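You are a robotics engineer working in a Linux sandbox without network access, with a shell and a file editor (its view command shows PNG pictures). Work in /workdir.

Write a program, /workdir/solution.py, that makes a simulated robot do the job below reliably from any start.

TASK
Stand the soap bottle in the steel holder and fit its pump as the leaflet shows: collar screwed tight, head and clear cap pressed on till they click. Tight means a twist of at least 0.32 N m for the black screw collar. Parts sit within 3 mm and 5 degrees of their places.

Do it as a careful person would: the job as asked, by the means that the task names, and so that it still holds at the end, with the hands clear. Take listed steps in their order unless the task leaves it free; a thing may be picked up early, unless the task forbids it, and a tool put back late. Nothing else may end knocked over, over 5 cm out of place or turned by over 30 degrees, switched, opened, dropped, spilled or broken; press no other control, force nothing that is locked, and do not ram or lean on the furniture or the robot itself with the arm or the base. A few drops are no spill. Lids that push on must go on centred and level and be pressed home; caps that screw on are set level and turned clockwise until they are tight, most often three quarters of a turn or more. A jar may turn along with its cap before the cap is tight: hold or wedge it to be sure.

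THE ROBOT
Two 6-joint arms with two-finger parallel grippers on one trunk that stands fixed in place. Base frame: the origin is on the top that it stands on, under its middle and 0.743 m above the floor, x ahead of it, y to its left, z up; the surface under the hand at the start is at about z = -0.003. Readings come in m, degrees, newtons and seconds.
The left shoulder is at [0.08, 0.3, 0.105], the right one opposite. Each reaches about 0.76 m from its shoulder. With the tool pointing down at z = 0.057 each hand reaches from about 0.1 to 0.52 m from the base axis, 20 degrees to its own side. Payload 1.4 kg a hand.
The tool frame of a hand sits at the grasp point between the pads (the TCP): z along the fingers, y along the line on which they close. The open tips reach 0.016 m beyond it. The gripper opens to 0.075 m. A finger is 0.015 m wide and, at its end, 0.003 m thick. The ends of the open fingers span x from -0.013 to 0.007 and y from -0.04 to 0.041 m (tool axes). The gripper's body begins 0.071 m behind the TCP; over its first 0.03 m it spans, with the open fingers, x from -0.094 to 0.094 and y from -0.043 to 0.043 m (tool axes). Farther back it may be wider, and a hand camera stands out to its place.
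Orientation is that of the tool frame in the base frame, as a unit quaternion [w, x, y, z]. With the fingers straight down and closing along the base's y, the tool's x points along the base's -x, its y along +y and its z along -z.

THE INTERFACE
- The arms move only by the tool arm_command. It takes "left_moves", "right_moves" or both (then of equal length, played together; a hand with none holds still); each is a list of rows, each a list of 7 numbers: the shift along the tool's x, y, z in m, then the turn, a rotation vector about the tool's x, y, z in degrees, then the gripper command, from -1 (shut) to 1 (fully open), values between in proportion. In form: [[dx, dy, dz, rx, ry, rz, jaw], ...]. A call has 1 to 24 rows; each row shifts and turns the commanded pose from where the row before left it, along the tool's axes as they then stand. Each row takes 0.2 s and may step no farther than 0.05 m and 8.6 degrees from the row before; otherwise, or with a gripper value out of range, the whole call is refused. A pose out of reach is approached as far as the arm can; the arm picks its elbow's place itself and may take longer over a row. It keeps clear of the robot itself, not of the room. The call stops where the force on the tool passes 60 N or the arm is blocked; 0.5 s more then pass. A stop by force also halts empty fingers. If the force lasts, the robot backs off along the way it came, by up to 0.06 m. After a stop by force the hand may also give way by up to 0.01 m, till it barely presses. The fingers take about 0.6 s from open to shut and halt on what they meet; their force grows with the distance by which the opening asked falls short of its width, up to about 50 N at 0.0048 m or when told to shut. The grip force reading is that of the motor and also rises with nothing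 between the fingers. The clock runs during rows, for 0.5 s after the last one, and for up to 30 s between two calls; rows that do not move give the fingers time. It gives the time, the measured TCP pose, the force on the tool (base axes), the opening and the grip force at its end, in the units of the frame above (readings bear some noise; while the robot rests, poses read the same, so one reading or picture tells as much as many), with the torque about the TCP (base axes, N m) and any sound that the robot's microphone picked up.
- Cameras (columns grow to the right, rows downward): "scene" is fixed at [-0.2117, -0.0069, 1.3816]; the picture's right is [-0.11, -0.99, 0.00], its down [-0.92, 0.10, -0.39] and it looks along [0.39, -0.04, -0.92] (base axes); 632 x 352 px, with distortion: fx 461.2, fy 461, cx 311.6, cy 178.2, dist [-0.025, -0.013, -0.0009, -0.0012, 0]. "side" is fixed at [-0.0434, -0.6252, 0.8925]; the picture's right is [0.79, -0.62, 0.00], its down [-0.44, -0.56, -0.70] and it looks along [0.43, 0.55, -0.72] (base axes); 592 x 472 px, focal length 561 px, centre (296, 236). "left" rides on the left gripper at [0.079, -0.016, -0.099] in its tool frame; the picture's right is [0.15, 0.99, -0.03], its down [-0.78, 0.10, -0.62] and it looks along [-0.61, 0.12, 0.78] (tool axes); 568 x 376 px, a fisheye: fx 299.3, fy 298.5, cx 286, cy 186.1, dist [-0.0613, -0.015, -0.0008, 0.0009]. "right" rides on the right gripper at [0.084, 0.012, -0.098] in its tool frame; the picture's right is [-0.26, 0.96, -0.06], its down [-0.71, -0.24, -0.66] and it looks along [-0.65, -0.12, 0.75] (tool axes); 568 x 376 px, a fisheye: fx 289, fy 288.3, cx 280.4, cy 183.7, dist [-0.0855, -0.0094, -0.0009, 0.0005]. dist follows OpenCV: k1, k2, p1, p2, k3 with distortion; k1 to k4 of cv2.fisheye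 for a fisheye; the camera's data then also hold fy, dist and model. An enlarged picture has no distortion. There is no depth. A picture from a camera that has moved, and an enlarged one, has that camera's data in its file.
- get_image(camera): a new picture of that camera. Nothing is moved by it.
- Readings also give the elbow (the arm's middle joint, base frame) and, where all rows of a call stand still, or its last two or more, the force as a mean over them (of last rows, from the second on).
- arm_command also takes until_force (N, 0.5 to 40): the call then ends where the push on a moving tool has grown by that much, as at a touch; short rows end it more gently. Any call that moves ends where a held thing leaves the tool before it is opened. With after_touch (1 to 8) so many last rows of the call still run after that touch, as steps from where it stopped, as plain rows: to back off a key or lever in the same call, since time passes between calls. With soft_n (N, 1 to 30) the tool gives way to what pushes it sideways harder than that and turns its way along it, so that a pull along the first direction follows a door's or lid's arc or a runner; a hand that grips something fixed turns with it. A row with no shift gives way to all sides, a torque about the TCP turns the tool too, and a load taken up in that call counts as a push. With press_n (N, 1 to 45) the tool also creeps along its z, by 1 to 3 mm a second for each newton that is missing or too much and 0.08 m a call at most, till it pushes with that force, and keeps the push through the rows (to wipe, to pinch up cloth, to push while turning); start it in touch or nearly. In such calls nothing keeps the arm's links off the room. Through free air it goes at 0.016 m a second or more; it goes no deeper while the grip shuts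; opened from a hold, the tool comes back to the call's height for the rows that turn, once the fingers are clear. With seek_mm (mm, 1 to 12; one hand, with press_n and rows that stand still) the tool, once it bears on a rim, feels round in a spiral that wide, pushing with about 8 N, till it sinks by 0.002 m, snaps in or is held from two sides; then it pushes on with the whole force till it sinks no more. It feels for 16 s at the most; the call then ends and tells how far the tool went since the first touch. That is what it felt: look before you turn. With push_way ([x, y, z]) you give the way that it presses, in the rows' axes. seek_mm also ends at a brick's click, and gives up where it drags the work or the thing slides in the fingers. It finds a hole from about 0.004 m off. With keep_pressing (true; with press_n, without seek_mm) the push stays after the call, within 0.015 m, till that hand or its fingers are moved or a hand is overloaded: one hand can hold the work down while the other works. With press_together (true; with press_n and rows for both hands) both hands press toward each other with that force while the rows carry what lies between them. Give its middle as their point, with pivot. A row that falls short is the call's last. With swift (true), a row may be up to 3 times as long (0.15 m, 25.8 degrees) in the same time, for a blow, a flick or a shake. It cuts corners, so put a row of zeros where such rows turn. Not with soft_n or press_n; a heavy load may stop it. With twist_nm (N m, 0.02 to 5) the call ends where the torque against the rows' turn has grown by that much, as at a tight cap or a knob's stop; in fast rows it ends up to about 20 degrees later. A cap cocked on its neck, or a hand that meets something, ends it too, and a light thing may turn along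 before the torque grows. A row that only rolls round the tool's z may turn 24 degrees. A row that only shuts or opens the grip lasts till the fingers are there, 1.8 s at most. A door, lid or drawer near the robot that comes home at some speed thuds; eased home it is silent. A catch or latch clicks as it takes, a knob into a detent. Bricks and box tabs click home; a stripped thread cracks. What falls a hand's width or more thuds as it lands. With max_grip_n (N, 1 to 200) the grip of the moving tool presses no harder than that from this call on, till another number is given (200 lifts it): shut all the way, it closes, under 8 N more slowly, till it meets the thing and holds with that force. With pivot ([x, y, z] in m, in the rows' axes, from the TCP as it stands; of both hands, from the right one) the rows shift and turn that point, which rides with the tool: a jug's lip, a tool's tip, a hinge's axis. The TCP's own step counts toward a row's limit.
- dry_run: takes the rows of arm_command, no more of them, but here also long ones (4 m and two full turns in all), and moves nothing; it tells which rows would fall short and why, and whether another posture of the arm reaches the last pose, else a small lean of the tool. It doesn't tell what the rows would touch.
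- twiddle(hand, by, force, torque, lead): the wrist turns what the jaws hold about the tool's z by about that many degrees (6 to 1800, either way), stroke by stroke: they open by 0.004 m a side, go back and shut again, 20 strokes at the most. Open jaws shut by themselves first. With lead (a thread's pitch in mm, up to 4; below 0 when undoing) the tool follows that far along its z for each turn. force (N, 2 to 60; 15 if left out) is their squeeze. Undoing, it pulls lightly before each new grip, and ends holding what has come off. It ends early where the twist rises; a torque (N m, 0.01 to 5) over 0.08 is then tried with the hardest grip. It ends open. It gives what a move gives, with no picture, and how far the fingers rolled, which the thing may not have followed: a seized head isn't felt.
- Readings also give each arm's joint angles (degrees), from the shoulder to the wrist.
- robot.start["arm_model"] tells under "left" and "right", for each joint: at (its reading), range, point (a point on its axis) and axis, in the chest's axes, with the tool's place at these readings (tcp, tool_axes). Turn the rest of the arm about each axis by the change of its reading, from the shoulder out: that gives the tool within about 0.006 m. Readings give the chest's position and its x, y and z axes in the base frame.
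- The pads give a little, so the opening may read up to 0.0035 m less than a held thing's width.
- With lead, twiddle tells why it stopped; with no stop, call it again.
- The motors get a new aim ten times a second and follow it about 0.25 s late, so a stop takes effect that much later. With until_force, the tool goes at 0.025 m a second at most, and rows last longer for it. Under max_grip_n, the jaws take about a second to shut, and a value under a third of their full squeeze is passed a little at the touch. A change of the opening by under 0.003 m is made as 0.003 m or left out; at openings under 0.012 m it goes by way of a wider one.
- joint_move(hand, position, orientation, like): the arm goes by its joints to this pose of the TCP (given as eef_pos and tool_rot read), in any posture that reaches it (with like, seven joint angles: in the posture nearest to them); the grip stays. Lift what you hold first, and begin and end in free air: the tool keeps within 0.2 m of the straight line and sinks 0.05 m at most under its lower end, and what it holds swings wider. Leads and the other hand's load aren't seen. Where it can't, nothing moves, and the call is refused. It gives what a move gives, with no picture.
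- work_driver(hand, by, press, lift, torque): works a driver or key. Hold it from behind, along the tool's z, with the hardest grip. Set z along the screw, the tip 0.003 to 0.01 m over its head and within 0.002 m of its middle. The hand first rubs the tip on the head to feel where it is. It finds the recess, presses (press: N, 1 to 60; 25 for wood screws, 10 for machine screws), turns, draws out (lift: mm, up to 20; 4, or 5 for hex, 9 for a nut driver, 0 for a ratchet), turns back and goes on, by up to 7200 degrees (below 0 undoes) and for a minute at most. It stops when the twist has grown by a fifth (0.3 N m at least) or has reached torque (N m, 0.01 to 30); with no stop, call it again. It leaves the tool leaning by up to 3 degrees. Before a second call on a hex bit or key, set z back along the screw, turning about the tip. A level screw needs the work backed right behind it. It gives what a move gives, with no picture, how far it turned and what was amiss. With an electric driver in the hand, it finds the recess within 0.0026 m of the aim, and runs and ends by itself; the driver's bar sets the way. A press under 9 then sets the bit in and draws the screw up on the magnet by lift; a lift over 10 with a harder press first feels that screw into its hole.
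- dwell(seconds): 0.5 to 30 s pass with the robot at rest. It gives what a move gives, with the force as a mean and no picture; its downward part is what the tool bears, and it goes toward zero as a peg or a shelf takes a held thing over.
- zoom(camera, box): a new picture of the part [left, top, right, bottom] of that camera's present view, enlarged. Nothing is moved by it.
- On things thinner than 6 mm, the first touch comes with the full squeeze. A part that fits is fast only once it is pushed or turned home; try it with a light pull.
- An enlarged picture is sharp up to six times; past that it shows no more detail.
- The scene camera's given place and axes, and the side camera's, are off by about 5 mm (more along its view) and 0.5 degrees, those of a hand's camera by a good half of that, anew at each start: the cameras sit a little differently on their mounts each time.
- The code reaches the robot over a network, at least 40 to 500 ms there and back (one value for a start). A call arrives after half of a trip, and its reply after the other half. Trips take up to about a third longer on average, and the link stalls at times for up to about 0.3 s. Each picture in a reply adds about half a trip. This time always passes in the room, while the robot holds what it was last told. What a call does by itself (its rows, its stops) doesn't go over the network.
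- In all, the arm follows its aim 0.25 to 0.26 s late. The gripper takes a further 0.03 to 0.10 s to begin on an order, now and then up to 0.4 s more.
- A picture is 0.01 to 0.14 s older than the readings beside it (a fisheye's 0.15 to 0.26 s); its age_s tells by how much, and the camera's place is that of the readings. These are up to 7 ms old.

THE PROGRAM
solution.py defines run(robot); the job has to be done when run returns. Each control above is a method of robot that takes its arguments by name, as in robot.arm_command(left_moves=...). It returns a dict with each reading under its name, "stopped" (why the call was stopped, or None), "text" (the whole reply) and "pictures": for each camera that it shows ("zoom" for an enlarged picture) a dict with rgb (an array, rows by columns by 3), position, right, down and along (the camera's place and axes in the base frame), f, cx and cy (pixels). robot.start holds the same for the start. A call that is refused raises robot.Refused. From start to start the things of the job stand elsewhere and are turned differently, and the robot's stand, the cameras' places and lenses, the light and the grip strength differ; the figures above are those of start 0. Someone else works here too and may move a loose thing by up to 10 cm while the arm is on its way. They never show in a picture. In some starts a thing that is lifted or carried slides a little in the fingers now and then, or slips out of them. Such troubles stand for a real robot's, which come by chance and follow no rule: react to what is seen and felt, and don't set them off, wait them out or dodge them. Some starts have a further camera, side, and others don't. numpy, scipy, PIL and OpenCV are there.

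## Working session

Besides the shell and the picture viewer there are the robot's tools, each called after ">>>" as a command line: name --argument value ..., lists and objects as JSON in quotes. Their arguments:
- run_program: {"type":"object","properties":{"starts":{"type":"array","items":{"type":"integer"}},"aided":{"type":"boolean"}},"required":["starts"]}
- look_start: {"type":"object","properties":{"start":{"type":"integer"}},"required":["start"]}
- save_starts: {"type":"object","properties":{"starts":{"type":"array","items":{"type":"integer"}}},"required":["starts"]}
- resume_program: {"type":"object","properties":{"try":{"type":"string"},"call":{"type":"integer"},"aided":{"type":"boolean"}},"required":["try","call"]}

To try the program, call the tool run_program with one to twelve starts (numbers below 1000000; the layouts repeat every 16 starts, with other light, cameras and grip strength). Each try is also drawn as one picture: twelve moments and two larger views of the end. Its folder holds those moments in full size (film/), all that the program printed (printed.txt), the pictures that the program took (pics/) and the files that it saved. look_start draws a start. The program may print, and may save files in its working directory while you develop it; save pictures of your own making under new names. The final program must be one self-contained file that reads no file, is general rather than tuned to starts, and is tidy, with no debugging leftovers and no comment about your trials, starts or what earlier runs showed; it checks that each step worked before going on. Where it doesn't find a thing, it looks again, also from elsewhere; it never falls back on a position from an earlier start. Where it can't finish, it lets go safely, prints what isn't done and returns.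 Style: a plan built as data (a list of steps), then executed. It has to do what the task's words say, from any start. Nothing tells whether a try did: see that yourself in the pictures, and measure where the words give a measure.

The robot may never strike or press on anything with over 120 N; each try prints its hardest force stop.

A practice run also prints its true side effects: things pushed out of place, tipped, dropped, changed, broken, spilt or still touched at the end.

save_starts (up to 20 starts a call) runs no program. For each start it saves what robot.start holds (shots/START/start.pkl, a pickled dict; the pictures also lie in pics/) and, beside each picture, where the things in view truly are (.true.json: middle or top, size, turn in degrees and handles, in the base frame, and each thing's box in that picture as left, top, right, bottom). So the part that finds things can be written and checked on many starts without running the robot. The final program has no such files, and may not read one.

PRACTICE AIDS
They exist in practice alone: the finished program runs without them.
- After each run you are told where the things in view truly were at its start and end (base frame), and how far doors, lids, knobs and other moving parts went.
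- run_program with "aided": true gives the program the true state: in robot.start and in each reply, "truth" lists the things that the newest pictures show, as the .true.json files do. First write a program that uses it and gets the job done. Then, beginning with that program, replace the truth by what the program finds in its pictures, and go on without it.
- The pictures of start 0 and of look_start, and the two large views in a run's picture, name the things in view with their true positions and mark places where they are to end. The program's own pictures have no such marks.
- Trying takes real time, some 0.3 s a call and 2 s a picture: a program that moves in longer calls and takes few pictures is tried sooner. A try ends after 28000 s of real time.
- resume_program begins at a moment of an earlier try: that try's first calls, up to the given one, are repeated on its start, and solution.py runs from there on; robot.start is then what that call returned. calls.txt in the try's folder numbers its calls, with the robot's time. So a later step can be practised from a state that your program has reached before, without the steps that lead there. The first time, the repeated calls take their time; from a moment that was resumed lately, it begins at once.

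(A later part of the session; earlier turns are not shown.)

```bash
cd /workdir && cat src/00_head.py src/10_geom.py src/30_view.py src/40_shape.py
```

```text
"""Stands the soap bottle in the steel holder and fits pump, collar, head and clear cap."""
import contextlib
import functools
import heapq
import itertools
import math
from collections import namedtuple

import cv2
import numpy as np
from numpy.linalg import inv, norm
from scipy.spatial import ConvexHull
from scipy.spatial.transform import Rotation

MM = 0.001
DEG = math.pi / 180
UP = np.array([0.0, 0.0, 1.0])


class Setback(Exception):
    """A step did not work; it may be tried again."""
# ---------------------------------------------------------------- poses (4 x 4 matrices)

def turn(vector):
    """The pose that turns by a rotation vector."""
    result = np.eye(4)
    result[:3, :3] = cv2.Rodrigues(np.array(vector, float))[0]
    return result


def shift(x=0.0, y=0.0, z=0.0):
    result = np.eye(4)
    result[:3, 3] = x, y, z
    return result


def turn_x(angle):
    return turn([angle, 0, 0])


def turn_y(angle):
    return turn([0, angle, 0])


def turn_z(angle):
    return turn([0, 0, angle])


def scaled(factor):
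    return np.diag([factor, factor, factor, 1.0])


def place(pose):
    return pose[:3, 3].copy()


def axis(pose, index=2):
    return pose[:3, index].copy()


def at(point, pose):
    """The orientation of a pose, put at a point."""
    result = pose.copy()
    result[:3, 3] = point
    return result


def apply(pose, points):
    return np.asarray(points) @ pose[:3, :3].T + pose[:3, 3]


def from_steps(steps):
    """The pose for three shifts and a rotation vector."""
    return at(steps[:3], turn(steps[3:6]))


def to_steps(pose):
    return np.r_[pose[:3, 3], Rotation.from_matrix(pose[:3, :3]).as_rotvec()]


def about(point, rotation):
    """A rotation carried out about a point."""
    return shift(*point) @ rotation @ shift(*-np.asarray(point))


def unit(vectors):
    return vectors / (norm(vectors, axis=-1, keepdims=True) + 1e-12)


def angle_between(a, b):
    return math.atan2(norm(np.cross(a, b)), np.dot(a, b))


def align(a, b):
    """The smallest rotation that takes direction a to direction b."""
    normal = np.cross(a, b)
    if norm(normal) < 1e-9:
        normal = np.cross(a, np.roll(a, 1) + [0.1, 0.2, 0.4])
    return turn(unit(normal) * angle_between(a, b))


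def heading(vector):
    return math.atan2(vector[1], vector[0])


def wrap(angle, period=2 * math.pi):
    return (angle + period / 2) % period - period / 2


def straight(start, end, step, step_angle=6 * DEG):
    """Poses along the straight way from start (left out) to end."""
    rotation = to_steps(inv(start) @ end)[3:]
    way = place(end) - place(start)
    count = int(max(norm(way) / step, norm(rotation) / step_angle)) + 1
    return [at(place(start) + way * part, start @ turn(rotation * part))
            for part in np.arange(1, count + 1) / count]


def hand_pose(point, facing, lean=0.0, roll=0.0):
    """A tool pose: fingers down, then leant so that they point toward the heading `facing`."""
    return at(point, turn_z(facing) @ turn_y(math.pi - lean) @ turn_z(roll))
# ---------------------------------------------------------------- pictures

def camera_pose(picture):
    pose = shift(*picture["position"])
    axes = np.array([picture["right"], picture["down"], picture["along"]]).T
    pose[:3, :3] = Rotation.from_matrix(axes).as_matrix()
    return pose


def lens_pixels(lens, points):
    """The pixels of points that are given in a camera's own frame."""
    points = np.asarray(points)
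    across = norm(points[..., :2], axis=-1) + 1e-12
    if lens.get("model") == "fisheye":
        radius = np.arctan2(across, points[..., 2])
        radius = radius * np.polyval([*lens["dist"][::-1], 1], np.minimum(radius, 1.3) ** 2)
    else:
        radius = across / np.maximum(points[..., 2], 1e-3)
        if "dist" in lens:
            radius = radius * np.polyval([*lens["dist"][1::-1], 1], np.minimum(radius, 1.0) ** 2)
    focal = [lens["f"], lens.get("fy", lens["f"])]
    return points[..., :2] * (radius / across)[..., None] * focal + [lens["cx"], lens["cy"]]


def zoom_on(robot, name, lens, pose, point, radius):
    """An enlarged picture that holds a ball about a point."""
    middle = apply(inv(pose), point)
    right = unit(np.cross([0, 1, 0], middle))
    down = unit(np.cross(middle, right))
    pixels = lens_pixels(lens, middle + radius * np.array([right, -right, down, -down]))
    size = np.array(lens["rgb"].shape[1::-1])
    low = np.clip(pixels.min(0), 0, size - 30)
    high = np.clip(pixels.max(0), low + 30, size)
    return robot.zoom(camera=name, box=[*low.tolist(), *high.tolist()])["pictures"]["zoom"]


class View:
    """A picture with the pose of its camera, and the edges in it."""

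    DIRECTIONS = 12

    def __init__(self, picture, pose, riders=(), fixtures=()):
        """Riders move with the camera and fixtures don't; both hide things, each with a margin."""
        self.lens, self.pose, self.rgb = picture, pose, picture["rgb"]
        self.riders, self.fixtures, self.maps = list(riders), list(fixtures), {}
        self.size = np.array(self.rgb.shape[1::-1])
        self.tones = np.log(self.rgb.astype(np.float32) + np.float32(0.15 * self.rgb.mean() + 4))
        self.smooth = cv2.GaussianBlur(self.tones, (0, 0), 0.9)
        self.ground_tone = np.median(self.tones[::4, ::4], axis=(0, 1))
        self.open = np.ones(self.rgb.shape[:2], np.float32)

    def blank(self, bodies, margin):
        """Leaves what the bodies cover out of later searches; of flat ones, just their rims."""
        for body in bodies:
            for corners in body.shape.corners:
                if apply(inv(self.pose) @ body.frame, corners)[:, 2].min() < 0.02:
                    continue
                pixels = np.clip(self.pixels(apply(body.frame, corners)), -9000, 9000)
                outline = cv2.convexHull(pixels.astype(np.int32))
                cv2.polylines(self.open, [outline, np.int32(pixels[-4:])], True, 0, 2 * margin + 1)
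                if np.ptp(corners[:, 2]) > np.ptp(corners[:, 0]) / 15:
                    cv2.fillConvexPoly(self.open, outline, 0)
        self.maps = {}

    def leave_out(self, body):
        self.blank([body], 2)
        self.fixtures.append((body, -0.5 * MM))

    def screens(self, pose):
        """What hides things from the camera at that pose."""
        return self.fixtures + [(Body(body.shape, pose @ body.frame), margin)
                                for body, margin in self.riders]

    def pixels(self, points):
        return lens_pixels(self.lens, apply(inv(self.pose), points))

    def holds(self, pixels, border=3):
        return np.all((pixels >= border) & (pixels < self.size - 1 - border), axis=-1)

    def tone(self, points):
        """The middling colour at some points, in logarithms."""
        return np.median(sample(self.smooth, [self.pixels(points)])[0], axis=0)

    def rays(self, pixels):
        """The directions of the pixels of an enlarged picture."""
        flat = (np.asarray(pixels) - [self.lens["cx"], self.lens["cy"]]) / self.lens["f"]
        return unit(flat @ self.pose[:3, :2].T + self.pose[:3, 2])

    def on_level(self, pixels, height):
        rays, eye = self.rays(pixels), place(self.pose)
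        return eye + rays * (height - eye[2]) / rays[..., 2:]

    def magnification(self, point):
        """Pixels to the metre at a point."""
        return self.lens["f"] / max(apply(inv(self.pose), point)[2], 0.02)

    def nearest_edges(self, pixels, normals, reach):
        """For each pixel, how far along its normal the likeliest edge lies, and how clear it is."""
        steps = np.arange(-int(reach) - 2, int(reach) + 3)
        along = normals[:, ::-1] * [1, -1]
        profiles = np.mean([sample(self.smooth, (pixels + side * along)[:, None]
                                   + steps[:, None] * normals[:, None])
                            for side in (-3, -1, 1, 3)], axis=0)
        slope = norm(profiles[:, 2:] - profiles[:, :-2], axis=2)
        before, here, after = slope[:, :-2], slope[:, 1:-1], slope[:, 2:]
        peak = 0.5 * (before - after) / np.minimum(before - 2 * here + after, -1e-6)
        offsets = steps[2:-2] + np.clip(peak, -0.5, 0.5)
        clear = here ** 2 / (here ** 2 + 0.03 ** 2) * ((here >= before) & (here >= after))
        best = np.arange(len(pixels)), np.argmax(clear * np.exp(-(offsets / reach) ** 2), axis=1)
        return offsets[best], clear[best] * self.holds(pixels)

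    def edge_maps(self, shrink):
        """For each direction, where the shrunk picture has a thin edge across it (0 to 1)."""
        if shrink in self.maps:
            return self.maps[shrink]
        small = cv2.GaussianBlur(shrunk(self.tones, shrink), (0, 0), 0.7)
        dx, dy = (cv2.Scharr(small, -1, *order, scale=1 / 16) for order in ((1, 0), (0, 1)))
        xx, yy, xy = (dx * dx).sum(2), (dy * dy).sum(2), (dx * dy).sum(2)
        direction = 0.5 * np.arctan2(2 * xy, xx - yy)
        slope = np.sqrt(xx + yy)
        grid = np.dstack(np.meshgrid(np.arange(slope.shape[1]), np.arange(slope.shape[0])))
        across = np.dstack([np.cos(direction), np.sin(direction)])
        crest = slope >= np.maximum(sample(slope, grid + across), sample(slope, grid - across))
        beside = np.minimum(sample(slope, grid + 2.5 * across), sample(slope, grid - 2.5 * across))
        sharp = np.maximum(slope - beside, 0) ** 2
        clear = crest * sharp / (sharp + 0.04 ** 2)
        maps = []
        for index in range(self.DIRECTIONS):
            off = wrap(direction - index * math.pi / self.DIRECTIONS, math.pi)
            facing = (clear * np.exp(-(off / (20 * DEG)) ** 2)).astype(np.float32)
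            maps.append(np.minimum(2.3 * cv2.GaussianBlur(facing, (0, 0), 0.9), 1))
        self.maps[shrink] = np.array(maps) * shrunk(self.open, shrink)
        return self.maps[shrink]

    def patches(self, colour, shrink):
        """A shrunk picture whose sum over a patch is the length of that part of its border where
        the inside is nearer to a colour than the outside."""
        if (colour, shrink) not in self.maps:
            tones = cv2.GaussianBlur(shrunk(self.tones, shrink), (0, 0), 1.0)
            vivid = np.float32(2.6 * np.array(colour) - 0.9 * np.mean(colour))
            unlike = norm(tones - self.ground_tone - vivid, axis=2)
            dx, dy = (cv2.Scharr(unlike, -1, *order, scale=1 / 32) for order in ((1, 0), (0, 1)))
            weight = shrunk(self.open, shrink) / np.sqrt(dx * dx + dy * dy + 0.02 ** 2)
            self.maps[colour, shrink] = np.gradient(dx * weight, axis=1) + np.gradient(dy * weight, axis=0)
        return self.maps[colour, shrink]


def sample(image, pixels):
    """An image's values at a grid of pixels."""
    return cv2.remap(image, np.asarray(pixels, np.float32), None, cv2.INTER_LINEAR,
                     borderMode=cv2.BORDER_REPLICATE)


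def shrunk(image, shrink):
    return cv2.resize(image, None, fx=1 / shrink, fy=1 / shrink, interpolation=cv2.INTER_AREA)
# ---------------------------------------------------------------- shapes (measures in mm)

Body = namedtuple("Body", "shape frame")  # the frame is a pose that may also scale
POST = np.array([-34.0, 43.5, 108.7])  # the top of the post on its board


def ring(radius, height, count=32):
    angles = (np.arange(count) + 0.5) * 2 * math.pi / count
    return np.c_[radius * np.cos(angles), radius * np.sin(angles), np.full(count, height)]


def oblong(half_x, half_y, height):
    return np.array([[1, 1, 1], [-1, 1, 1], [-1, -1, 1], [1, -1, 1]]) * [half_x, half_y, height]


def block(xs, ys, zs):
    return np.array(list(itertools.product(xs, ys, zs)), float)


class Shape:
    """Convex solids that hide and collide, and the edges that show in a picture."""

    def __init__(self, opaque=True, berth=0.0):
        """The berth is the extra room that the shape wants round it when it moves."""
        self.opaque, self.berth = opaque, berth * MM
        self.points, self.tangents = np.zeros((0, 3)), np.zeros((0, 3))
        self.walls, self.solids, self.corners = [], [], []

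    def solid(self, *corners):
        corners = np.vstack(corners) * MM
        self.corners.append(corners)
        self.solids.append(np.unique(ConvexHull(corners).equations.round(7), axis=0))
        return self

    def edge(self, points, tangents):
        self.points = np.vstack([self.points, points * MM])
        self.tangents = np.vstack([self.tangents, unit(tangents + 0 * points)])
        return self

    def line(self, start, end, count):
        way = np.subtract(end, start)
        return self.edge(start + np.outer((np.arange(count) + 0.5) / count, way), way)

    def loop(self, corners, count):
        for start, end in zip(corners, np.roll(corners, 1, axis=0)):
            self.line(start, end, count)
        return self

    def circle(self, radius, height):
        points = ring(radius, height, 48 if radius > 6 else 24)
        return self.edge(points, np.cross(UP, points))

    def lathe(self, *profile):
        """A convex turned body through (radius, height) pairs."""
        for point in profile:
            self.circle(*point)
        self.walls += [np.array(pair) * MM for pair in zip(profile, profile[1:])
                       if abs(pair[1][1] - pair[0][1]) > 3]
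        return self.solid(*[ring(*point) for point in profile])

    def outline(self, eye):
        """Points and tangents of all edges, with the outlines of round walls as an eye sees them."""
        points, tangents = [self.points], [self.tangents]
        distance = math.hypot(*eye[:2])
        for wall, side in itertools.product(self.walls, (1, -1)):
            if distance > 1.2 * wall[0, 0]:
                angle = heading(eye) + side * math.acos(wall[0, 0] / distance)
                start, end = wall[:, [0, 0, 1]] * [math.cos(angle), math.sin(angle), 1]
                count = 14 if norm(end - start) > 12 * MM else 6
                points.append(start + np.outer((np.arange(count) + 0.5) / count, end - start))
                tangents.append(np.tile(unit(end - start), (count, 1)))
        return np.vstack(points), np.vstack(tangents)

    def hides(self, points, eye, margin):
        """Which points lie behind a solid that is grown by the margin; clear ones show their inside."""
        hidden = np.zeros(len(points), bool)
        for planes in self.solids:
            here = points @ planes[:, :3].T + planes[:, 3] - margin
            there = planes[:, :3] @ eye + planes[:, 3] - margin
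            cut = here / (here - there + 1e-15)
            enters = np.where(here > 0, np.where(there > 0, 2, cut), 0).max(axis=1)
            leaves = np.where((here <= 0) & (there > 0), cut, 1).min(axis=1)
            hidden |= (enters < leaves) & (self.opaque or here.max(axis=1) > -0.3 * MM)
        return hidden

    def middle(self):
        corners = np.vstack(self.corners)
        return (corners.min(axis=0) + corners.max(axis=0)) / 2

    def radius(self):
        return norm(np.vstack(self.corners) - self.middle, axis=1).max()

    def skin(self):
        """Points spread over the surface, corners first."""
        shares = np.array([(a, b, 12 - a - b) for a in range(13) for b in range(13 - a)]) / 12
        points = np.vstack(self.corners + [(shares @ corners[ConvexHull(corners).simplices])
                                           .reshape(-1, 3) for corners in self.corners])
        kept, spacing = [], 7 * MM + 1.2 * self.berth
        while len(points):
            kept.append(points[0])
            points = points[norm(points - points[0], axis=1) > spacing]
        return np.array(kept)

    def gaps(self, points):
        """About how far each point lies outside the solids."""
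        return np.min([(points @ planes[:, :3].T + planes[:, 3]).max(axis=1)
                       for planes in self.solids], axis=0)


def joined(bodies):
    """One shape for bodies that stand on the axis of the first."""
    whole = Shape()
    for shape, frame in bodies:
        pose = inv(bodies[0].frame) @ frame
        whole.edge(apply(pose, shape.points) / MM, shape.tangents @ pose[:3, :3].T)
        whole.walls += [wall + [0, pose[2, 3]] for wall in shape.walls]
        for corners in shape.corners:
            whole.solid(apply(pose, corners) / MM)
    return whole


def holder_shape():
    shape = Shape().lathe((53, 4.5), (53, 30.5), (51.5, 32)).solid(ring(50, 0), ring(50, 5))
    return shape.loop(oblong(24.8, 24.8, 32), 14)


def bottle_shape():
    shape = Shape().solid(*[oblong(*sides, z) for z in (1, 85) for sides in ((22, 18.6), (18.6, 22))],
                          oblong(20, 18, 87), oblong(18, 20, 87))
    for side in range(4):
        def face(*points, side=side):
            return apply(turn_z(side * 90 * DEG), points)
        for y in (18.6, -18.6):
            shape.line(*face((22, y, 5), (22, y, 82)), 12)
        for x, z in ((22, 85), (20, 87), (22, 1.5)):
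            shape.line(*face((x, -17, z), (x, 17, z)), 8)
        shape.loop(face((22.1, -16, 29.8), (22.1, 16, 29.8), (22.1, 16, 78.2), (22.1, -16, 78.2)), 10)
    return shape.lathe((14.3, 87), (14.3, 106)).circle(11.5, 106)


def pump_shape():
    shape = Shape().lathe((2.2, -96), (2.2, -34)).lathe((3.6, -34), (11, -27), (11, 0))
    shape.lathe((14.5, 0), (14.5, 2.4)).lathe((8.65, 3.7), (8.65, 23.8), (7.45, 25))
    return shape.lathe((3.85, 26), (3.85, 39.5), (2.85, 40.5))


def collar_shape():
    shape = Shape().lathe((18.7, 0.3), (18.7, 17), (17.5, 18.4)).circle(16, 0.3)
    return shape.lathe((15.95, 19.3), (15.95, 25.05), (15, 26)).circle(9.4, 26)


def head_shape():
    shape = Shape().lathe((8.87, 0), (10.05, 1.15), (10.05, 19.85), (8.87, 21)).circle(5, 0)
    shape.solid(block((0, 14.35), (-3.8, 3.8), (14.3, 19.35)))
    mouth = oblong(3.8, 2.5, 14.35)[:, [2, 0, 1]] + [0, 0, 16.83]
    for corner in mouth:
        shape.line(corner - [0.5, 0, 0], corner - [4.3, 0, 0], 4)
    return shape.loop(mouth, 5)


def cap_shape():
    shape = Shape(opaque=False).lathe((18.75, 0.2), (18.75, 49.7)).circle(16.35, 47.1)
    shape.walls.append(np.array([[16.35, 1], [16.35, 47]]) * MM)
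    return shape


def board_shape():
    shape = Shape().solid(oblong(72.25, 86.75, 0), oblong(72.25, 86.75, 7.6))
    return shape.loop(oblong(72.25, 86.75, 7.6), 30).loop(oblong(72.25, 86.75, 0), 15)


def rack_shape():
    """The board with the post in which the pump waits."""
    top, foot = (oblong(21, 21, z) + [*POST[:2], 0] for z in (POST[2], 7.6))
    shape = board_shape().solid(top, foot).loop(top, 20)
    for corners in zip(top, foot):
        shape.line(*corners, 20)
    return shape


def leaflet_shape():
    """The leaflet on its wedge, at its largest; the edges are those near its left front corner."""
    side = np.array([[0, 0, 0], [0, 210, 292]])
    slope = unit(side[1])
    shape = Shape().solid(side, side + [460, 0, 0], [[0, 210, 0], [460, 210, 0]])
    shape.line(side[0], [170, 0, 0], 40).line(side[0], 130 * slope, 40)
    panel = [[x, -0.5, 0] + up * slope for x, up in ((9.5, 6.5), (110, 6.5), (110, 133), (9.5, 133))]
    return shape.loop(panel, 12)


def finger_shape():
    """One finger in the tool's frame, its pad at y = 0."""
    tip, waist = block((-5, 7), (0, 2.8), (16,)), block((-28, 7), (0.8, 7.6), (-12,))
    shape = Shape(berth=1).solid(tip, waist).solid(waist, block((-75, 7), (3, 25), (-55, -70)))
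    return shape.solid(block((-110, -70), (3, 22), (-52, -70)))


def finger_edges():
    """The edges of an open finger that its hand's camera sees against the background."""
    shape = Shape().line((7, 3.14, 13), (7, 7.02, -9), 12).line((7, 9.98, -18), (7.1, 23.2, -50), 20)
    shape.line((4, 0.1, 15.1), (-3, 0.1, 15.1), 8).line((-6.6, -0.2, 12), (-31.3, 0.9, -15), 20)
    return shape.line((6.1, 0.3, 16), (6.1, 1.9, 16), 4)


def both_fingers(shape, tool, opening):
    return [Body(shape, tool @ np.diag([1, side, 1, 1]) @ shift(y=opening / 2)) for side in (1, -1)]


def hand_shape(mount):
    """The gripper's body, its motor and its camera, in the tool's frame."""
    camera = apply(mount, block((-13, 13), (-13, 13), (-36, -4)) * MM) / MM
    shape = Shape(berth=5).solid(block((-110, 5), (-60, 60), (-70, -92)))
    shape.solid(ring(30, -90, 10) - [44, 0, 0], ring(30, -200, 10) - [44, 0, 0])
    return shape.solid(camera, block((-15,), (-7, 7), (-106, -128)))


def link_shapes():
    """Upper arm, forearm and wrist, each in the frame of the joint before it."""
    def hub(x, z, radius, half):
        return np.vstack([ring(radius, y, 8)[:, [0, 2, 1]] + [x, 0, z] for y in (-half, half)])
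    upper = Shape(berth=10).solid(hub(0, 0, 36, 48)).solid(hub(0, 0, 30, 30), hub(0, 264, 30, 30))
    fore = Shape(berth=10).solid(hub(0, 0, 36, 48), hub(40, 60, 32, 34))
    wrist = Shape(berth=10).solid(hub(0, 0, 34, 38), ring(32, 100, 8) + [68, 0, 0],
                                  ring(32, 30, 8) + [68, 0, 0])
    return upper, fore.solid(hub(40, 60, 28, 26), hub(245, 60, 30, 30)), wrist


def stand_shape(bases):
    """The robot's fixed parts: the mast in the middle and the arms' feet."""
    shape = Shape().solid(ring(56, -10, 12), ring(56, 60, 12))
    shape.solid(ring(42, 60, 8), ring(42, 130, 8)).solid(ring(24, 130, 8), ring(24, 600, 8) - [100, 0, 0])
    shape.solid(block((-185, -90), (-58, 58), (690, 790)))
    for base in bases:
        foot = np.r_[base[:2], 0] / MM
        shape.solid(oblong(42, 108, -10) + foot, oblong(42, 108, 24) + foot)
        shape.solid(ring(42, 24, 10) + foot, ring(42, 80, 10) + foot)
    return shape


def fence_shape():
    """The bounds that the arms keep within, since walls stand behind the table and left of it."""
    shape = Shape().solid(block((690, 900), (-900, 900), (0, 900)))
    return shape.solid(block((-900, 900), (540, 900), (0, 900)))
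```

```bash
cd /workdir && cat src/50_fit.py src/55_arm.py src/60_things.py
```

```text
# ---------------------------------------------------------------- laying shapes over pictures

# score: the share of edge points that are borne out; scores: the same by view and body;
# support: the number of such points beyond what chance would give
Match = namedtuple("Match", "values score scores support")


def visible_edges(body, eye, bodies, screens=()):
    """The edge points of a body, and their tangents, that neither bodies nor screens hide."""
    points, tangents = body.shape.outline(apply(inv(body.frame), eye))
    covers = [(other, -0.15 * MM) for other in bodies] + list(screens)
    for other, margin in covers:
        back = inv(other.frame)
        shown = ~other.shape.hides(apply(back @ body.frame, points), apply(back, eye), margin)
        points, tangents = points[shown], tangents[shown]
    return points, tangents


def edge_pixels(lens, frame, points, tangents):
    """Pixels and picture normals of edge points; the frame leads into the camera's."""
    pixels = lens_pixels(lens, apply(frame, points))
    along = unit(lens_pixels(lens, apply(frame, points + 1e-5 * tangents)) - pixels)
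    return pixels, along[:, ::-1] * [1, -1]


def fit(views, arrange, spread, reaches=(8, 5, 3, 2), start=None):
    """Finds the values for which bodies' edges lie best on those of the pictures.

    arrange(values) gives the views' camera poses and the bodies. The values are expected to
    lie within `spread` of zero. Each round looks for edges within its reach, in pixels.
    """
    spread = np.asarray(spread, float)
    values = np.zeros(len(spread)) if start is None else np.array(start, float)
    for number, reach in enumerate((*reaches, None)):
        cameras, bodies = arrange(values)
        if number % 3 == 0:
            edges = {(v, b): visible_edges(body, place(cameras[v]), bodies, view.screens(cameras[v]))
                     for v, view in enumerate(views) for b, body in enumerate(bodies)}
        varied = [arrange(values + 1e-3 * step) for step in np.diag(spread)] if reach else []
        rows, tally = [], np.zeros((len(views), len(bodies), 2))
        for (v, b), (points, tangents) in edges.items():
            view, frame = views[v], inv(cameras[v]) @ bodies[b].frame
            pixels, normals = edge_pixels(view.lens, frame, points, tangents)
            shown = view.holds(pixels)
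            if shown.sum() < 4:
                continue
            points, pixels, normals = points[shown], pixels[shown], normals[shown]
            offsets, clear = view.nearest_edges(pixels, normals, reach or 3)
            seen = apply(frame, points)
            blur = math.hypot(1.1, 0.2 * MM * view.lens["f"] / np.median(norm(seen, axis=1)))
            tally[v, b] = np.sum(clear * np.exp(-(offsets / blur) ** 2)), len(points)
            if reach:
                moved = lens_pixels(view.lens, seen[:, None] + 1e-6 * np.eye(3)) - pixels[:, None]
                slopes = np.einsum("nij,nj->ni", moved, normals) / 1e-6
                changes = np.array([(inv(c[v]) @ o[b].frame - frame)[:3].ravel() for c, o in varied])
                levers = slopes[:, :, None] * np.c_[points, np.ones(len(points))][:, None]
                rows.append(np.c_[levers.reshape(-1, 12) @ changes.T / 1e-3, offsets,
                                  clear / (4 * blur ** 2 + reach ** 2)])
        if rows:
            table = np.vstack(rows)
            slopes, offsets, trust = table[:, :-2], table[:, -2], table[:, -1]
            step = np.zeros(len(spread))
            for _ in range(5):
                weights = trust / (1 + ((slopes @ step - offsets) / (0.35 * reach)) ** 2)
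                step = np.linalg.solve(slopes.T * weights @ slopes + np.eye(len(spread)),
                                       slopes.T @ (weights * offsets) - values / spread)
            values = values + step * spread
    met, count = tally[..., 0], tally[..., 1]
    return Match(values, met.sum() / (count.sum() + 10), met / (count + 10), np.sum(met - 0.3 * count))


def edge_scores(view, bodies, span, shrink, screened=True):
    """How well bodies' edges meet a picture's, for each shift within a span of shrunk pixels."""
    maps, window = view.edge_maps(shrink), (2 * span + 1, 2 * span + 1)
    screens = view.screens(view.pose) if screened else []
    found = [edge_pixels(view.lens, inv(view.pose) @ body.frame,
                         *visible_edges(body, place(view.pose), bodies, screens)) for body in bodies]
    pixels, normals = (np.vstack(part) for part in zip(*found))
    directions = np.round(np.arctan2(normals[:, 1], normals[:, 0]) / math.pi * len(maps)) % len(maps)
    cells = np.c_[directions, (pixels + 0.5) / shrink][view.holds(pixels)].astype(int)
    cells = set(map(tuple, cells.tolist()))
    return sum((cv2.getRectSubPix(maps[direction], window, cell) for direction, *cell in cells),
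               np.zeros(window, np.float32)) / (len(cells) + 10)


def outline_scores(view, body, colour, span, shrink):
    """The same for its outline: along what share of it the inside is nearer to the colour."""
    hull = cv2.convexHull(np.float32(view.pixels(apply(body.frame, body.shape.points)) / shrink))[:, 0]
    low = hull.min(axis=0)
    size = np.minimum(hull.max(axis=0) - low, 200).astype(int) + 2
    stencil = cv2.fillConvexPoly(np.zeros(size[::-1], np.float32), np.int32((hull - low) * 16), 1, 8, 4)
    window = cv2.warpAffine(view.patches(colour, shrink), np.c_[np.eye(2), span + 0.5 - low],
                            size + 2 * span)
    return cv2.matchTemplate(window, stencil, cv2.TM_CCORR) / cv2.arcLength(hull, True)


def summit(scores, shrink):
    """The best of such scores and its shift in pixels, small shifts being favoured a little."""
    away = np.linspace(-1, 1, len(scores)) ** 2
    _, best, _, where = cv2.minMaxLoc(scores * (1 - 0.04 * (away + away[:, None])))
    return best, (np.array(where) - len(scores) // 2) * shrink


def slide(view, bodies, point, reach):
    """The shift across the line of sight, within a reach, that best lays bodies near a point on a picture."""
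    scale = view.magnification(point)
    shrink = max(2, round(reach * scale / 30))
    _, moved = summit(edge_scores(view, bodies, int(reach * scale / shrink) + 1, shrink), shrink)
    return view.pose[:3, :2] @ moved / scale
# ---------------------------------------------------------------- arms

class Chain:
    """Kinematics of one arm. Joints: base, shoulder, elbow, wrist pitch, wrist swing, roll."""

    SHOULDER, UPPER, FORE, FORE_RISE, WRIST = 0.02, 0.264, 0.245, 0.06, 0.074
    TOOL = shift(0.1663, 0, -0.044) @ turn_y(90 * DEG)
    LOW = np.array([-145, -55, -68, -87, -87, -117]) * DEG
    HIGH = np.array([145, 118, 85, 87, 87, 117]) * DEG
    RAISED = np.array([0, -32, -4, 83, 0, 0]) * DEG

    def __init__(self, start, name):
        points = np.array(start["arm_model"][name]["point"]) + start["chest position"]
        self.base = np.r_[points[0, :2], points[1, 2]]

    def frames(self, q):
        """The poses of shoulder, elbow, wrist, hand and tool."""
        shoulder = at(self.base, turn_z(q[0])) @ at([self.SHOULDER, 0, 0], turn_y(q[1]))
        elbow = shoulder @ at([0, 0, self.UPPER], turn_y(q[2]))
        wrist = elbow @ at([self.FORE, 0, self.FORE_RISE], turn_y(q[3]))
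        hand = wrist @ at([self.WRIST, 0, 0], turn_z(q[4]))
        return shoulder, elbow, wrist, hand, hand @ turn_x(q[5]) @ self.TOOL

    def tool(self, q):
        return self.frames(q)[-1]

    def joints(self, tool):
        """The joint angles for a tool pose, limits aside, or None if it is too far."""
        hand = tool @ inv(self.TOOL)
        reach = place(hand) - self.base
        base = heading(reach)
        local = turn_z(-base) @ hand
        swing = math.asin(np.clip(local[1, 0], -1, 1))
        pitch = wrap(math.atan2(-local[2, 0], local[0, 0]) - 1) + 1
        rolled = turn_z(-swing) @ turn_y(-pitch) @ local
        x = math.hypot(*reach[:2]) - self.SHOULDER - self.WRIST * math.cos(pitch)
        z = reach[2] + self.WRIST * math.sin(pitch)
        fore = math.hypot(self.FORE, self.FORE_RISE)
        cosine = (x * x + z * z - self.UPPER ** 2 - fore ** 2) / (2 * self.UPPER * fore)
        if abs(cosine) > 1:
            return None
        bend = math.acos(cosine)
        shoulder = math.atan2(x, z) - math.atan2(fore * math.sin(bend), self.UPPER + fore * cosine)
        elbow = bend - math.atan2(self.FORE, self.FORE_RISE)
        return np.array([base, shoulder, elbow, pitch - shoulder - elbow, swing,
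                         math.atan2(rolled[2, 1], rolled[1, 1])])


class Arm:
    """One arm, moved by true tool poses: the joints' offsets and friction are allowed for."""

    SLACK = np.array([0.3, 0.6, 0.45, 0.47, 0.5, 0.5]) * DEG  # how far a joint trails its aim
    STIFFNESS = np.array([80, 80, 80, 10, 10, 10])  # N m for each radian that it trails
    WIDEST = 0.075
    ROWS = 24

    def __init__(self, robot, name):
        self.robot, self.name = robot, name
        self.chain = Chain(robot.start, name)
        self.parked = Chain.RAISED + [math.copysign(40 * DEG, self.chain.base[1]), 0, 0, 0, 0, 0]
        self.offset = np.zeros(6)  # true joint angles less their readings
        self.drift = np.eye(4)  # what the offsets leave over, about the present posture
        self.width = self.WIDEST
        self.load = None  # the thing in the fingers
        self.hold = None  # its pose in the tool's frame
        self.source = None  # and the pose that it was taken from
        self.note(robot.start)
        self.aim = self.q.copy()
        self.lens = robot.start["pictures"][name]
        self.mount = inv(self.chain.tool(self.q)) @ camera_pose(self.lens)
        self.links, self.hand, self.finger = link_shapes(), hand_shape(self.mount), finger_shape()

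    def note(self, reply):
        """Takes over the readings of a reply."""
        read = shift(*reply[self.name + "_eef_pos"])
        read[:3, :3] = Rotation.from_quat(np.roll(reply[self.name + "_tool_rot"], -1)).as_matrix()
        self.q = self.chain.joints(read)
        self.opening = reply[self.name + "_opening"]
        self.force = np.array(reply[self.name + "_wrist_force"])
        self.torque = np.array(reply[self.name + "_ft_torque"])
        self.clicked = "snap" in (reply.get("heard") or "")

    @property
    def tool(self):
        return self.tool_at(self.q)

    def tool_at(self, q):
        return self.drift @ self.chain.tool(q + self.offset)

    def bodies(self, q, opening):
        """Upper arm, forearm, wrist, hand and the two fingers."""
        frames = [self.drift @ frame for frame in self.chain.frames(q + self.offset)]
        return [*map(Body, self.links, frames), Body(self.hand, frames[-1]),
                *both_fingers(self.finger, frames[-1], opening)]

    def bearing(self, point):
        return heading(point - self.chain.base)

    def joints(self, tool, margin=1.0 * DEG):
        """The joint readings at a true tool pose, or None if it is out of reach."""
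        q = self.chain.joints(inv(self.drift) @ tool)
        if q is None:
            return None
        q -= self.offset
        return q if np.all((q > Chain.LOW + margin) & (q < Chain.HIGH - margin)) else None

    def needed(self, tool):
        q = self.joints(tool, 0.0)
        if q is None:
            raise Setback(f"the {self.name} hand can't reach that far")
        return q

    def play(self, aims, free=True, **options):
        """Sends joint aims as rows. `free`: they end with nothing pushing on the hand."""
        jaw = float(np.clip(2 * self.width / self.WIDEST - 1, -1, 1))
        aims = np.clip(aims, Chain.LOW, Chain.HIGH)
        aims = np.vstack([self.spaced(start, end, 1.38) for start, end in zip([self.aim, *aims], aims)])
        for first in range(0, len(aims), self.ROWS):
            batch = aims[first:first + self.ROWS]
            poses = [self.chain.tool(q) for q in (self.aim, *batch)]
            steps = [to_steps(inv(a) @ b) for a, b in zip(poses, poses[1:])]
            rows = [[*step[:3].round(6).tolist(), *(step[3:] / DEG).round(4).tolist(), jaw]
                    for step in steps]
            reply = self.robot.arm_command(**{self.name + "_moves": rows}, **options)
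            self.note(reply)
            if reply["stopped"] or "out of reach" in reply["text"]:
                self.aim = self.q.copy()
                raise Setback(f"the {self.name} arm stopped: {reply['stopped'] or 'out of reach'}")
            self.aim = batch[-1]
        if free:
            self.aim = self.q + np.clip(self.aim - self.q, -1.2 * self.SLACK, 1.2 * self.SLACK)

    def follow(self, path, free=True):
        """Moves through joint readings, each joint aimed ahead by its slack."""
        aims, lead, last = [], self.aim - self.q, self.q
        for q in path:
            lead = np.clip(lead + 3 * (q - last), -0.85 * self.SLACK, 0.85 * self.SLACK)
            aims.append(q + lead)
            last = q
        self.play(aims, free)

    def spaced(self, start, end, pace=1.0):
        """Joint readings from start (left out) to end, a row apart at the given share of full pace."""
        poses = [self.chain.tool(q) for q in np.linspace(start, end, 7)]
        steps = np.array([to_steps(inv(a) @ b) for a, b in zip(poses, poses[1:])])
        rows = max(norm(steps[:, :3], axis=1).max() / 0.034, norm(steps[:, 3:], axis=1).max() / 0.1)
        return np.linspace(start, end, int(6 * rows / pace) + 2)[1:]

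    def line(self, tool, step=6 * MM, free=True):
        """Moves straight to a true tool pose, by a step a row."""
        self.follow([self.needed(pose) for pose in straight(self.tool, tool, step, 4 * DEG)], free)

    def above(self, tool, height):
        """The pose that high over a tool pose, leant outward only as far as it must be."""
        goal = shift(z=height) @ tool
        sideways = np.cross(unit((place(goal) - self.chain.base) * [1, 1, 0]), UP)
        leant = (about(place(goal), turn(sideways * lean * DEG)) @ goal for lean in range(0, 40, 2))
        return next((pose for pose in leant if self.joints(pose) is not None), goal)

    def rise(self, height):
        self.line(self.above(self.tool, height))

    def settle(self, tool, point=(0, 0, 0), within=0.6 * MM, tries=10):
        """Nudges the joints till a point of the tool is where the pose `tool` puts it."""
        goal = self.needed(tool)
        eager = np.full(6, 0.55)
        for _ in range(tries):
            miss = (apply(tool, point) - apply(self.tool, point)) * [1, 1, 0.5]
            if norm(miss) < within and norm(to_steps(inv(self.tool) @ tool)[3:]) < 0.8 * DEG:
                break
            before, error = self.q, goal - self.q
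            wanted = np.abs(error) > np.array([0.04, 0.06, 0.06, 0.08, 0.1, 0.25]) * DEG
            self.play([self.q + wanted * (error + np.sign(error) * eager * self.SLACK)])
            stuck = wanted & ((self.q - before) * np.sign(error) < 0.3 * np.abs(error))
            passed = wanted & ((goal - self.q) * np.sign(error) < -0.05 * DEG)
            eager = np.clip(eager + 0.2 * stuck - 0.2 * passed, 0.3, 1.6)

    def push(self, point, force):
        """Bears down on a point, more and more, up to about a force or till something clicks."""
        start, local = self.q, apply(inv(self.tool), point)
        levers = [(point - apply(self.tool_at(start + nudge), local))[2] / 1e-5 for nudge in 1e-5 * np.eye(6)]
        for asked in np.linspace(0, 1.3 * force, int(force / 4) + 2)[1:]:
            self.play([start + (asked - less) * np.divide(levers, self.STIFFNESS) for less in (2.5, 0, 0)],
                      free=False)
            if self.clicked or self.force[2] > force + 4:
                break
        return self.clicked

    def relax(self):
        """Takes the force out of the joints where they stand."""
        for _ in range(2):
            self.play(self.spaced(self.aim, self.q, 0.5), free=False)

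    def grip(self, width, force=200):
        self.width = min(width, self.WIDEST)
        if abs(self.width - self.opening) > MM:
            self.play([self.aim], max_grip_n=force)

    def view(self, point, radius):
        """An enlarged picture of a ball about a point."""
        camera = self.tool @ self.mount
        fingers = both_fingers(self.finger, inv(self.mount), self.opening)
        return View(zoom_on(self.robot, self.name, self.lens, camera, point, radius), camera,
                    [(finger, 0.8 * MM) for finger in fingers])
# ---------------------------------------------------------------- the things of the job

# How a part is taken: at which heights on its axis, how wide it is there, from which sides while it
# stands and while it lies, how far the fingers close beyond that width, with what force at most, and
# how far it is lifted.
Grip = namedtuple("Grip", "heights width standing lying squeeze force lift")
# How it goes on its base: the heights of its origin at which it is lined up, at which it comes to rest
# and at which it is home; the turns that it may have, the push before it is let go, the hand's most lean.
Seat = namedtuple("Seat", "base stops rest home period push lean")

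ALL_ROUND, SQUARE, ENDS = range(0, 360, 10), range(0, 360, 90), (0, 180)
GRIPS = {
    "bottle": Grip((60, 72), 44.2, SQUARE, ENDS, 30, 35, 45),
    "pump": Grip((15,), 17.3, ALL_ROUND, ENDS, 17, 35, 112),
    "collar": Grip((12.5,), 37.4, ALL_ROUND, ENDS, 30, 200, 55),
    "head": Grip((12.5,), 20.1, (*range(-20, 21, 10), *range(160, 201, 10)), SQUARE, 20, 200, 40),
    "cap": Grip((34,), 37.5, ALL_ROUND, ENDS, 2.8, 8, 55),
}
SEATS = {
    "bottle": Seat("holder", (52, 36), 10.5, 10.5, 90, 4, 80),
    "pump": Seat("bottle", (218, 143), 106, 106, 10, 4, 80),
    "collar": Seat("pump", (55, 6), -5, -13, 10, 3, 45),
    "head": Seat("pump", (60, 43.5), 38.5, 28, 90, 48, 36),
    "cap": Seat("collar", (78, 65, 30), 20, 18.2, 10, 4, 80),
}


def rests(tilts, step, spins=(0,), period=360):
    """Orientations: spun about the own axis, then tilted, then turned about the vertical by steps."""
    return [turn_z(yaw * DEG) @ turn_y(tilt * DEG) @ turn_z(spin * DEG)
            for tilt in tilts for yaw in np.arange(0, period, step) for spin in spins]


class Thing:
    """A thing on the table: its shape, its colour, the ways it can rest, and where it is."""

    def __init__(self, name, shape, colour, rough_rests, fine_rests, rare_rests=()):
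        """The colour is told from the table's, in logarithms. Rare rests show only from nearby."""
        self.name, self.shape, self.colour = name, shape, colour
        self.rough_rests, self.fine_rests, self.rare_rests = rough_rests, fine_rests, list(rare_rests)
        self.grip, self.seat = GRIPS.get(name), SEATS.get(name)
        self.pose, self.size = None, np.eye(4)
        self.not_at = []  # places at which it seemed to be from afar, but isn't
        self.clicked = False

    def body(self, pose=None):
        return Body(self.shape, (self.pose if pose is None else pose) @ self.size)

    def on_axis(self, height, pose=None):
        return apply(self.body(pose).frame, [0, 0, height * MM])

    def middle(self, pose=None):
        return self.on_axis(self.shape.middle[2] / MM, pose)

    def heights(self, pose=None):
        """Those of its lowest and highest point."""
        heights = apply(self.body(pose).frame, np.vstack(self.shape.corners))[:, 2]
        return heights.min(), heights.max()

    @property
    def top(self):
        return self.on_axis(np.vstack(self.shape.corners)[:, 2].max() / MM)

    @property
    def tilt(self):
        return angle_between(axis(self.pose), UP)


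def all_things():
    """In the order in which they are looked for."""
    blue, white, black = (-0.7, -0.48, -0.18), (0.17, 0.24, 0.37), (-1.15, -1.03, -0.84)
    steel, brown, glass = (-0.11, -0.02, 0.14), (-0.6, -0.92, -1.3), (-0.3, -0.14, 0.03)
    toward_robot = [turn_z(yaw * DEG) for yaw in range(-160, -20, 4)]
    upright, overturned = rests([0], 360), rests([180], 360)
    return {thing.name: thing for thing in (
        Thing("leaflet", leaflet_shape(), white, toward_robot, toward_robot),
        Thing("holder", holder_shape(), steel, rests([0], 30, period=90), rests([0], 7.5, period=90)),
        Thing("rack", rack_shape(), blue, rests([0], 6), rests([0], 4)),
        Thing("board", board_shape(), blue, rests([0], 6, period=180), rests([0], 4, period=180)),
        Thing("bottle", bottle_shape(), brown, rests([0], 15, period=90) + rests([90], 15),
              rests([0], 10, period=90) + rests([13], 45, range(0, 90, 15)) + rests([90], 7.5)),
        Thing("pump", pump_shape(), white, rests([83], 10), rests([83], 5), upright),
        Thing("collar", collar_shape(), black, upright + rests([90], 72),
              upright + rests([13], 45) + rests([90], 15), overturned),
        Thing("head", head_shape(), white, rests([0], 90) + rests([90], 72, [90]),
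              rests([0], 15) + rests([90], 20, (60, 120, 180, 240, 300)) + rests([72], 20),
              rests([180], 15)),
        Thing("cap", cap_shape(), glass, upright + rests([90], 15, period=180),
              upright + rests([90], 7.5, period=180), rests([80], 15)))}


def sweep(view, thing, poses, radius, detail, by_colour=0.4):
    """Slides a thing from each pose over a picture, staying level: a (score, pose) for each."""
    scale = view.magnification(np.mean([thing.middle(pose) for pose in poses], axis=0))
    shrink = max(1, round(np.ptp(thing.shape.points, axis=0).max() * scale / detail))
    span, found = int(radius * scale / shrink) + 1, []
    for pose in poses:
        body = thing.body(pose)
        scores = edge_scores(view, [body], span, shrink, screened=radius < 0.023)
        if by_colour:
            scores += by_colour * outline_scores(view, body, thing.colour, span, shrink)
        score, moved = summit(scores, shrink)
        middle = apply(body.frame, thing.shape.points.mean(axis=0))
        found.append((score, shift(*view.on_level(view.pixels(middle) + moved, middle[2]) - middle) @ pose))
    return found


def best_first(found):
    return sorted(found, key=lambda entry: -entry[0])


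def search(view, thing, spots, radius):
    """Looks for a thing within a radius of spots on the ground: (score, pose), best first."""
    def laid(spots, rests):
        rests = [shift(z=-thing.heights(rest)[0]) @ at(-thing.middle(rest) * [1, 1, 0], rest) for rest in rests]
        return [shift(*spot) @ rest for spot in spots for rest in rests]
    places, found = [], []
    for _, pose in best_first(sweep(view, thing, laid(spots, thing.rough_rests), radius, 28)):
        spot = np.r_[thing.middle(pose)[:2], spots[0][2]]
        if len(places) < 8 and all(norm(spot - other) > 0.025 for other in places):
            places.append(spot)
    for spot in places:
        tried = []
        for rough, pose in best_first(sweep(view, thing, laid([spot], thing.fine_rests), 0.02, 50))[:3]:
            fine, pose = refine(view, thing, pose, 1 + min(thing.shape.radius // 0.04, 3))
            tried.append(((rough + fine) / 2, pose))
        found.append(best_first(tried)[0])
    return best_first(found)


def refine(view, thing, pose, shrink):
    """Lays a thing's shape closely over a picture: its score and pose."""
    middle, flat = thing.middle(pose), thing.shape.radius > 0.075

    def moved(values):
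        return about(middle, from_steps(values)) @ pose

    def arrange(values):
        size = np.diag([*1 + values[6] + values[7:], 1 + values[6], 1])
        return [view.pose], [thing.body(moved(values) @ size)]
    tilt, stretch = (0.3 * DEG, 0.015) if flat else (4 * DEG, 1e-4)
    match = fit([view], arrange, [4 * MM, 4 * MM, 3 * MM, tilt, tilt, 6 * DEG, 0.02, stretch, stretch],
                (2 + 2 * shrink, 2 + 2 * shrink, 2 + shrink, 2 + shrink, 3, 2, 2))
    return match.score, moved(match.values)
```

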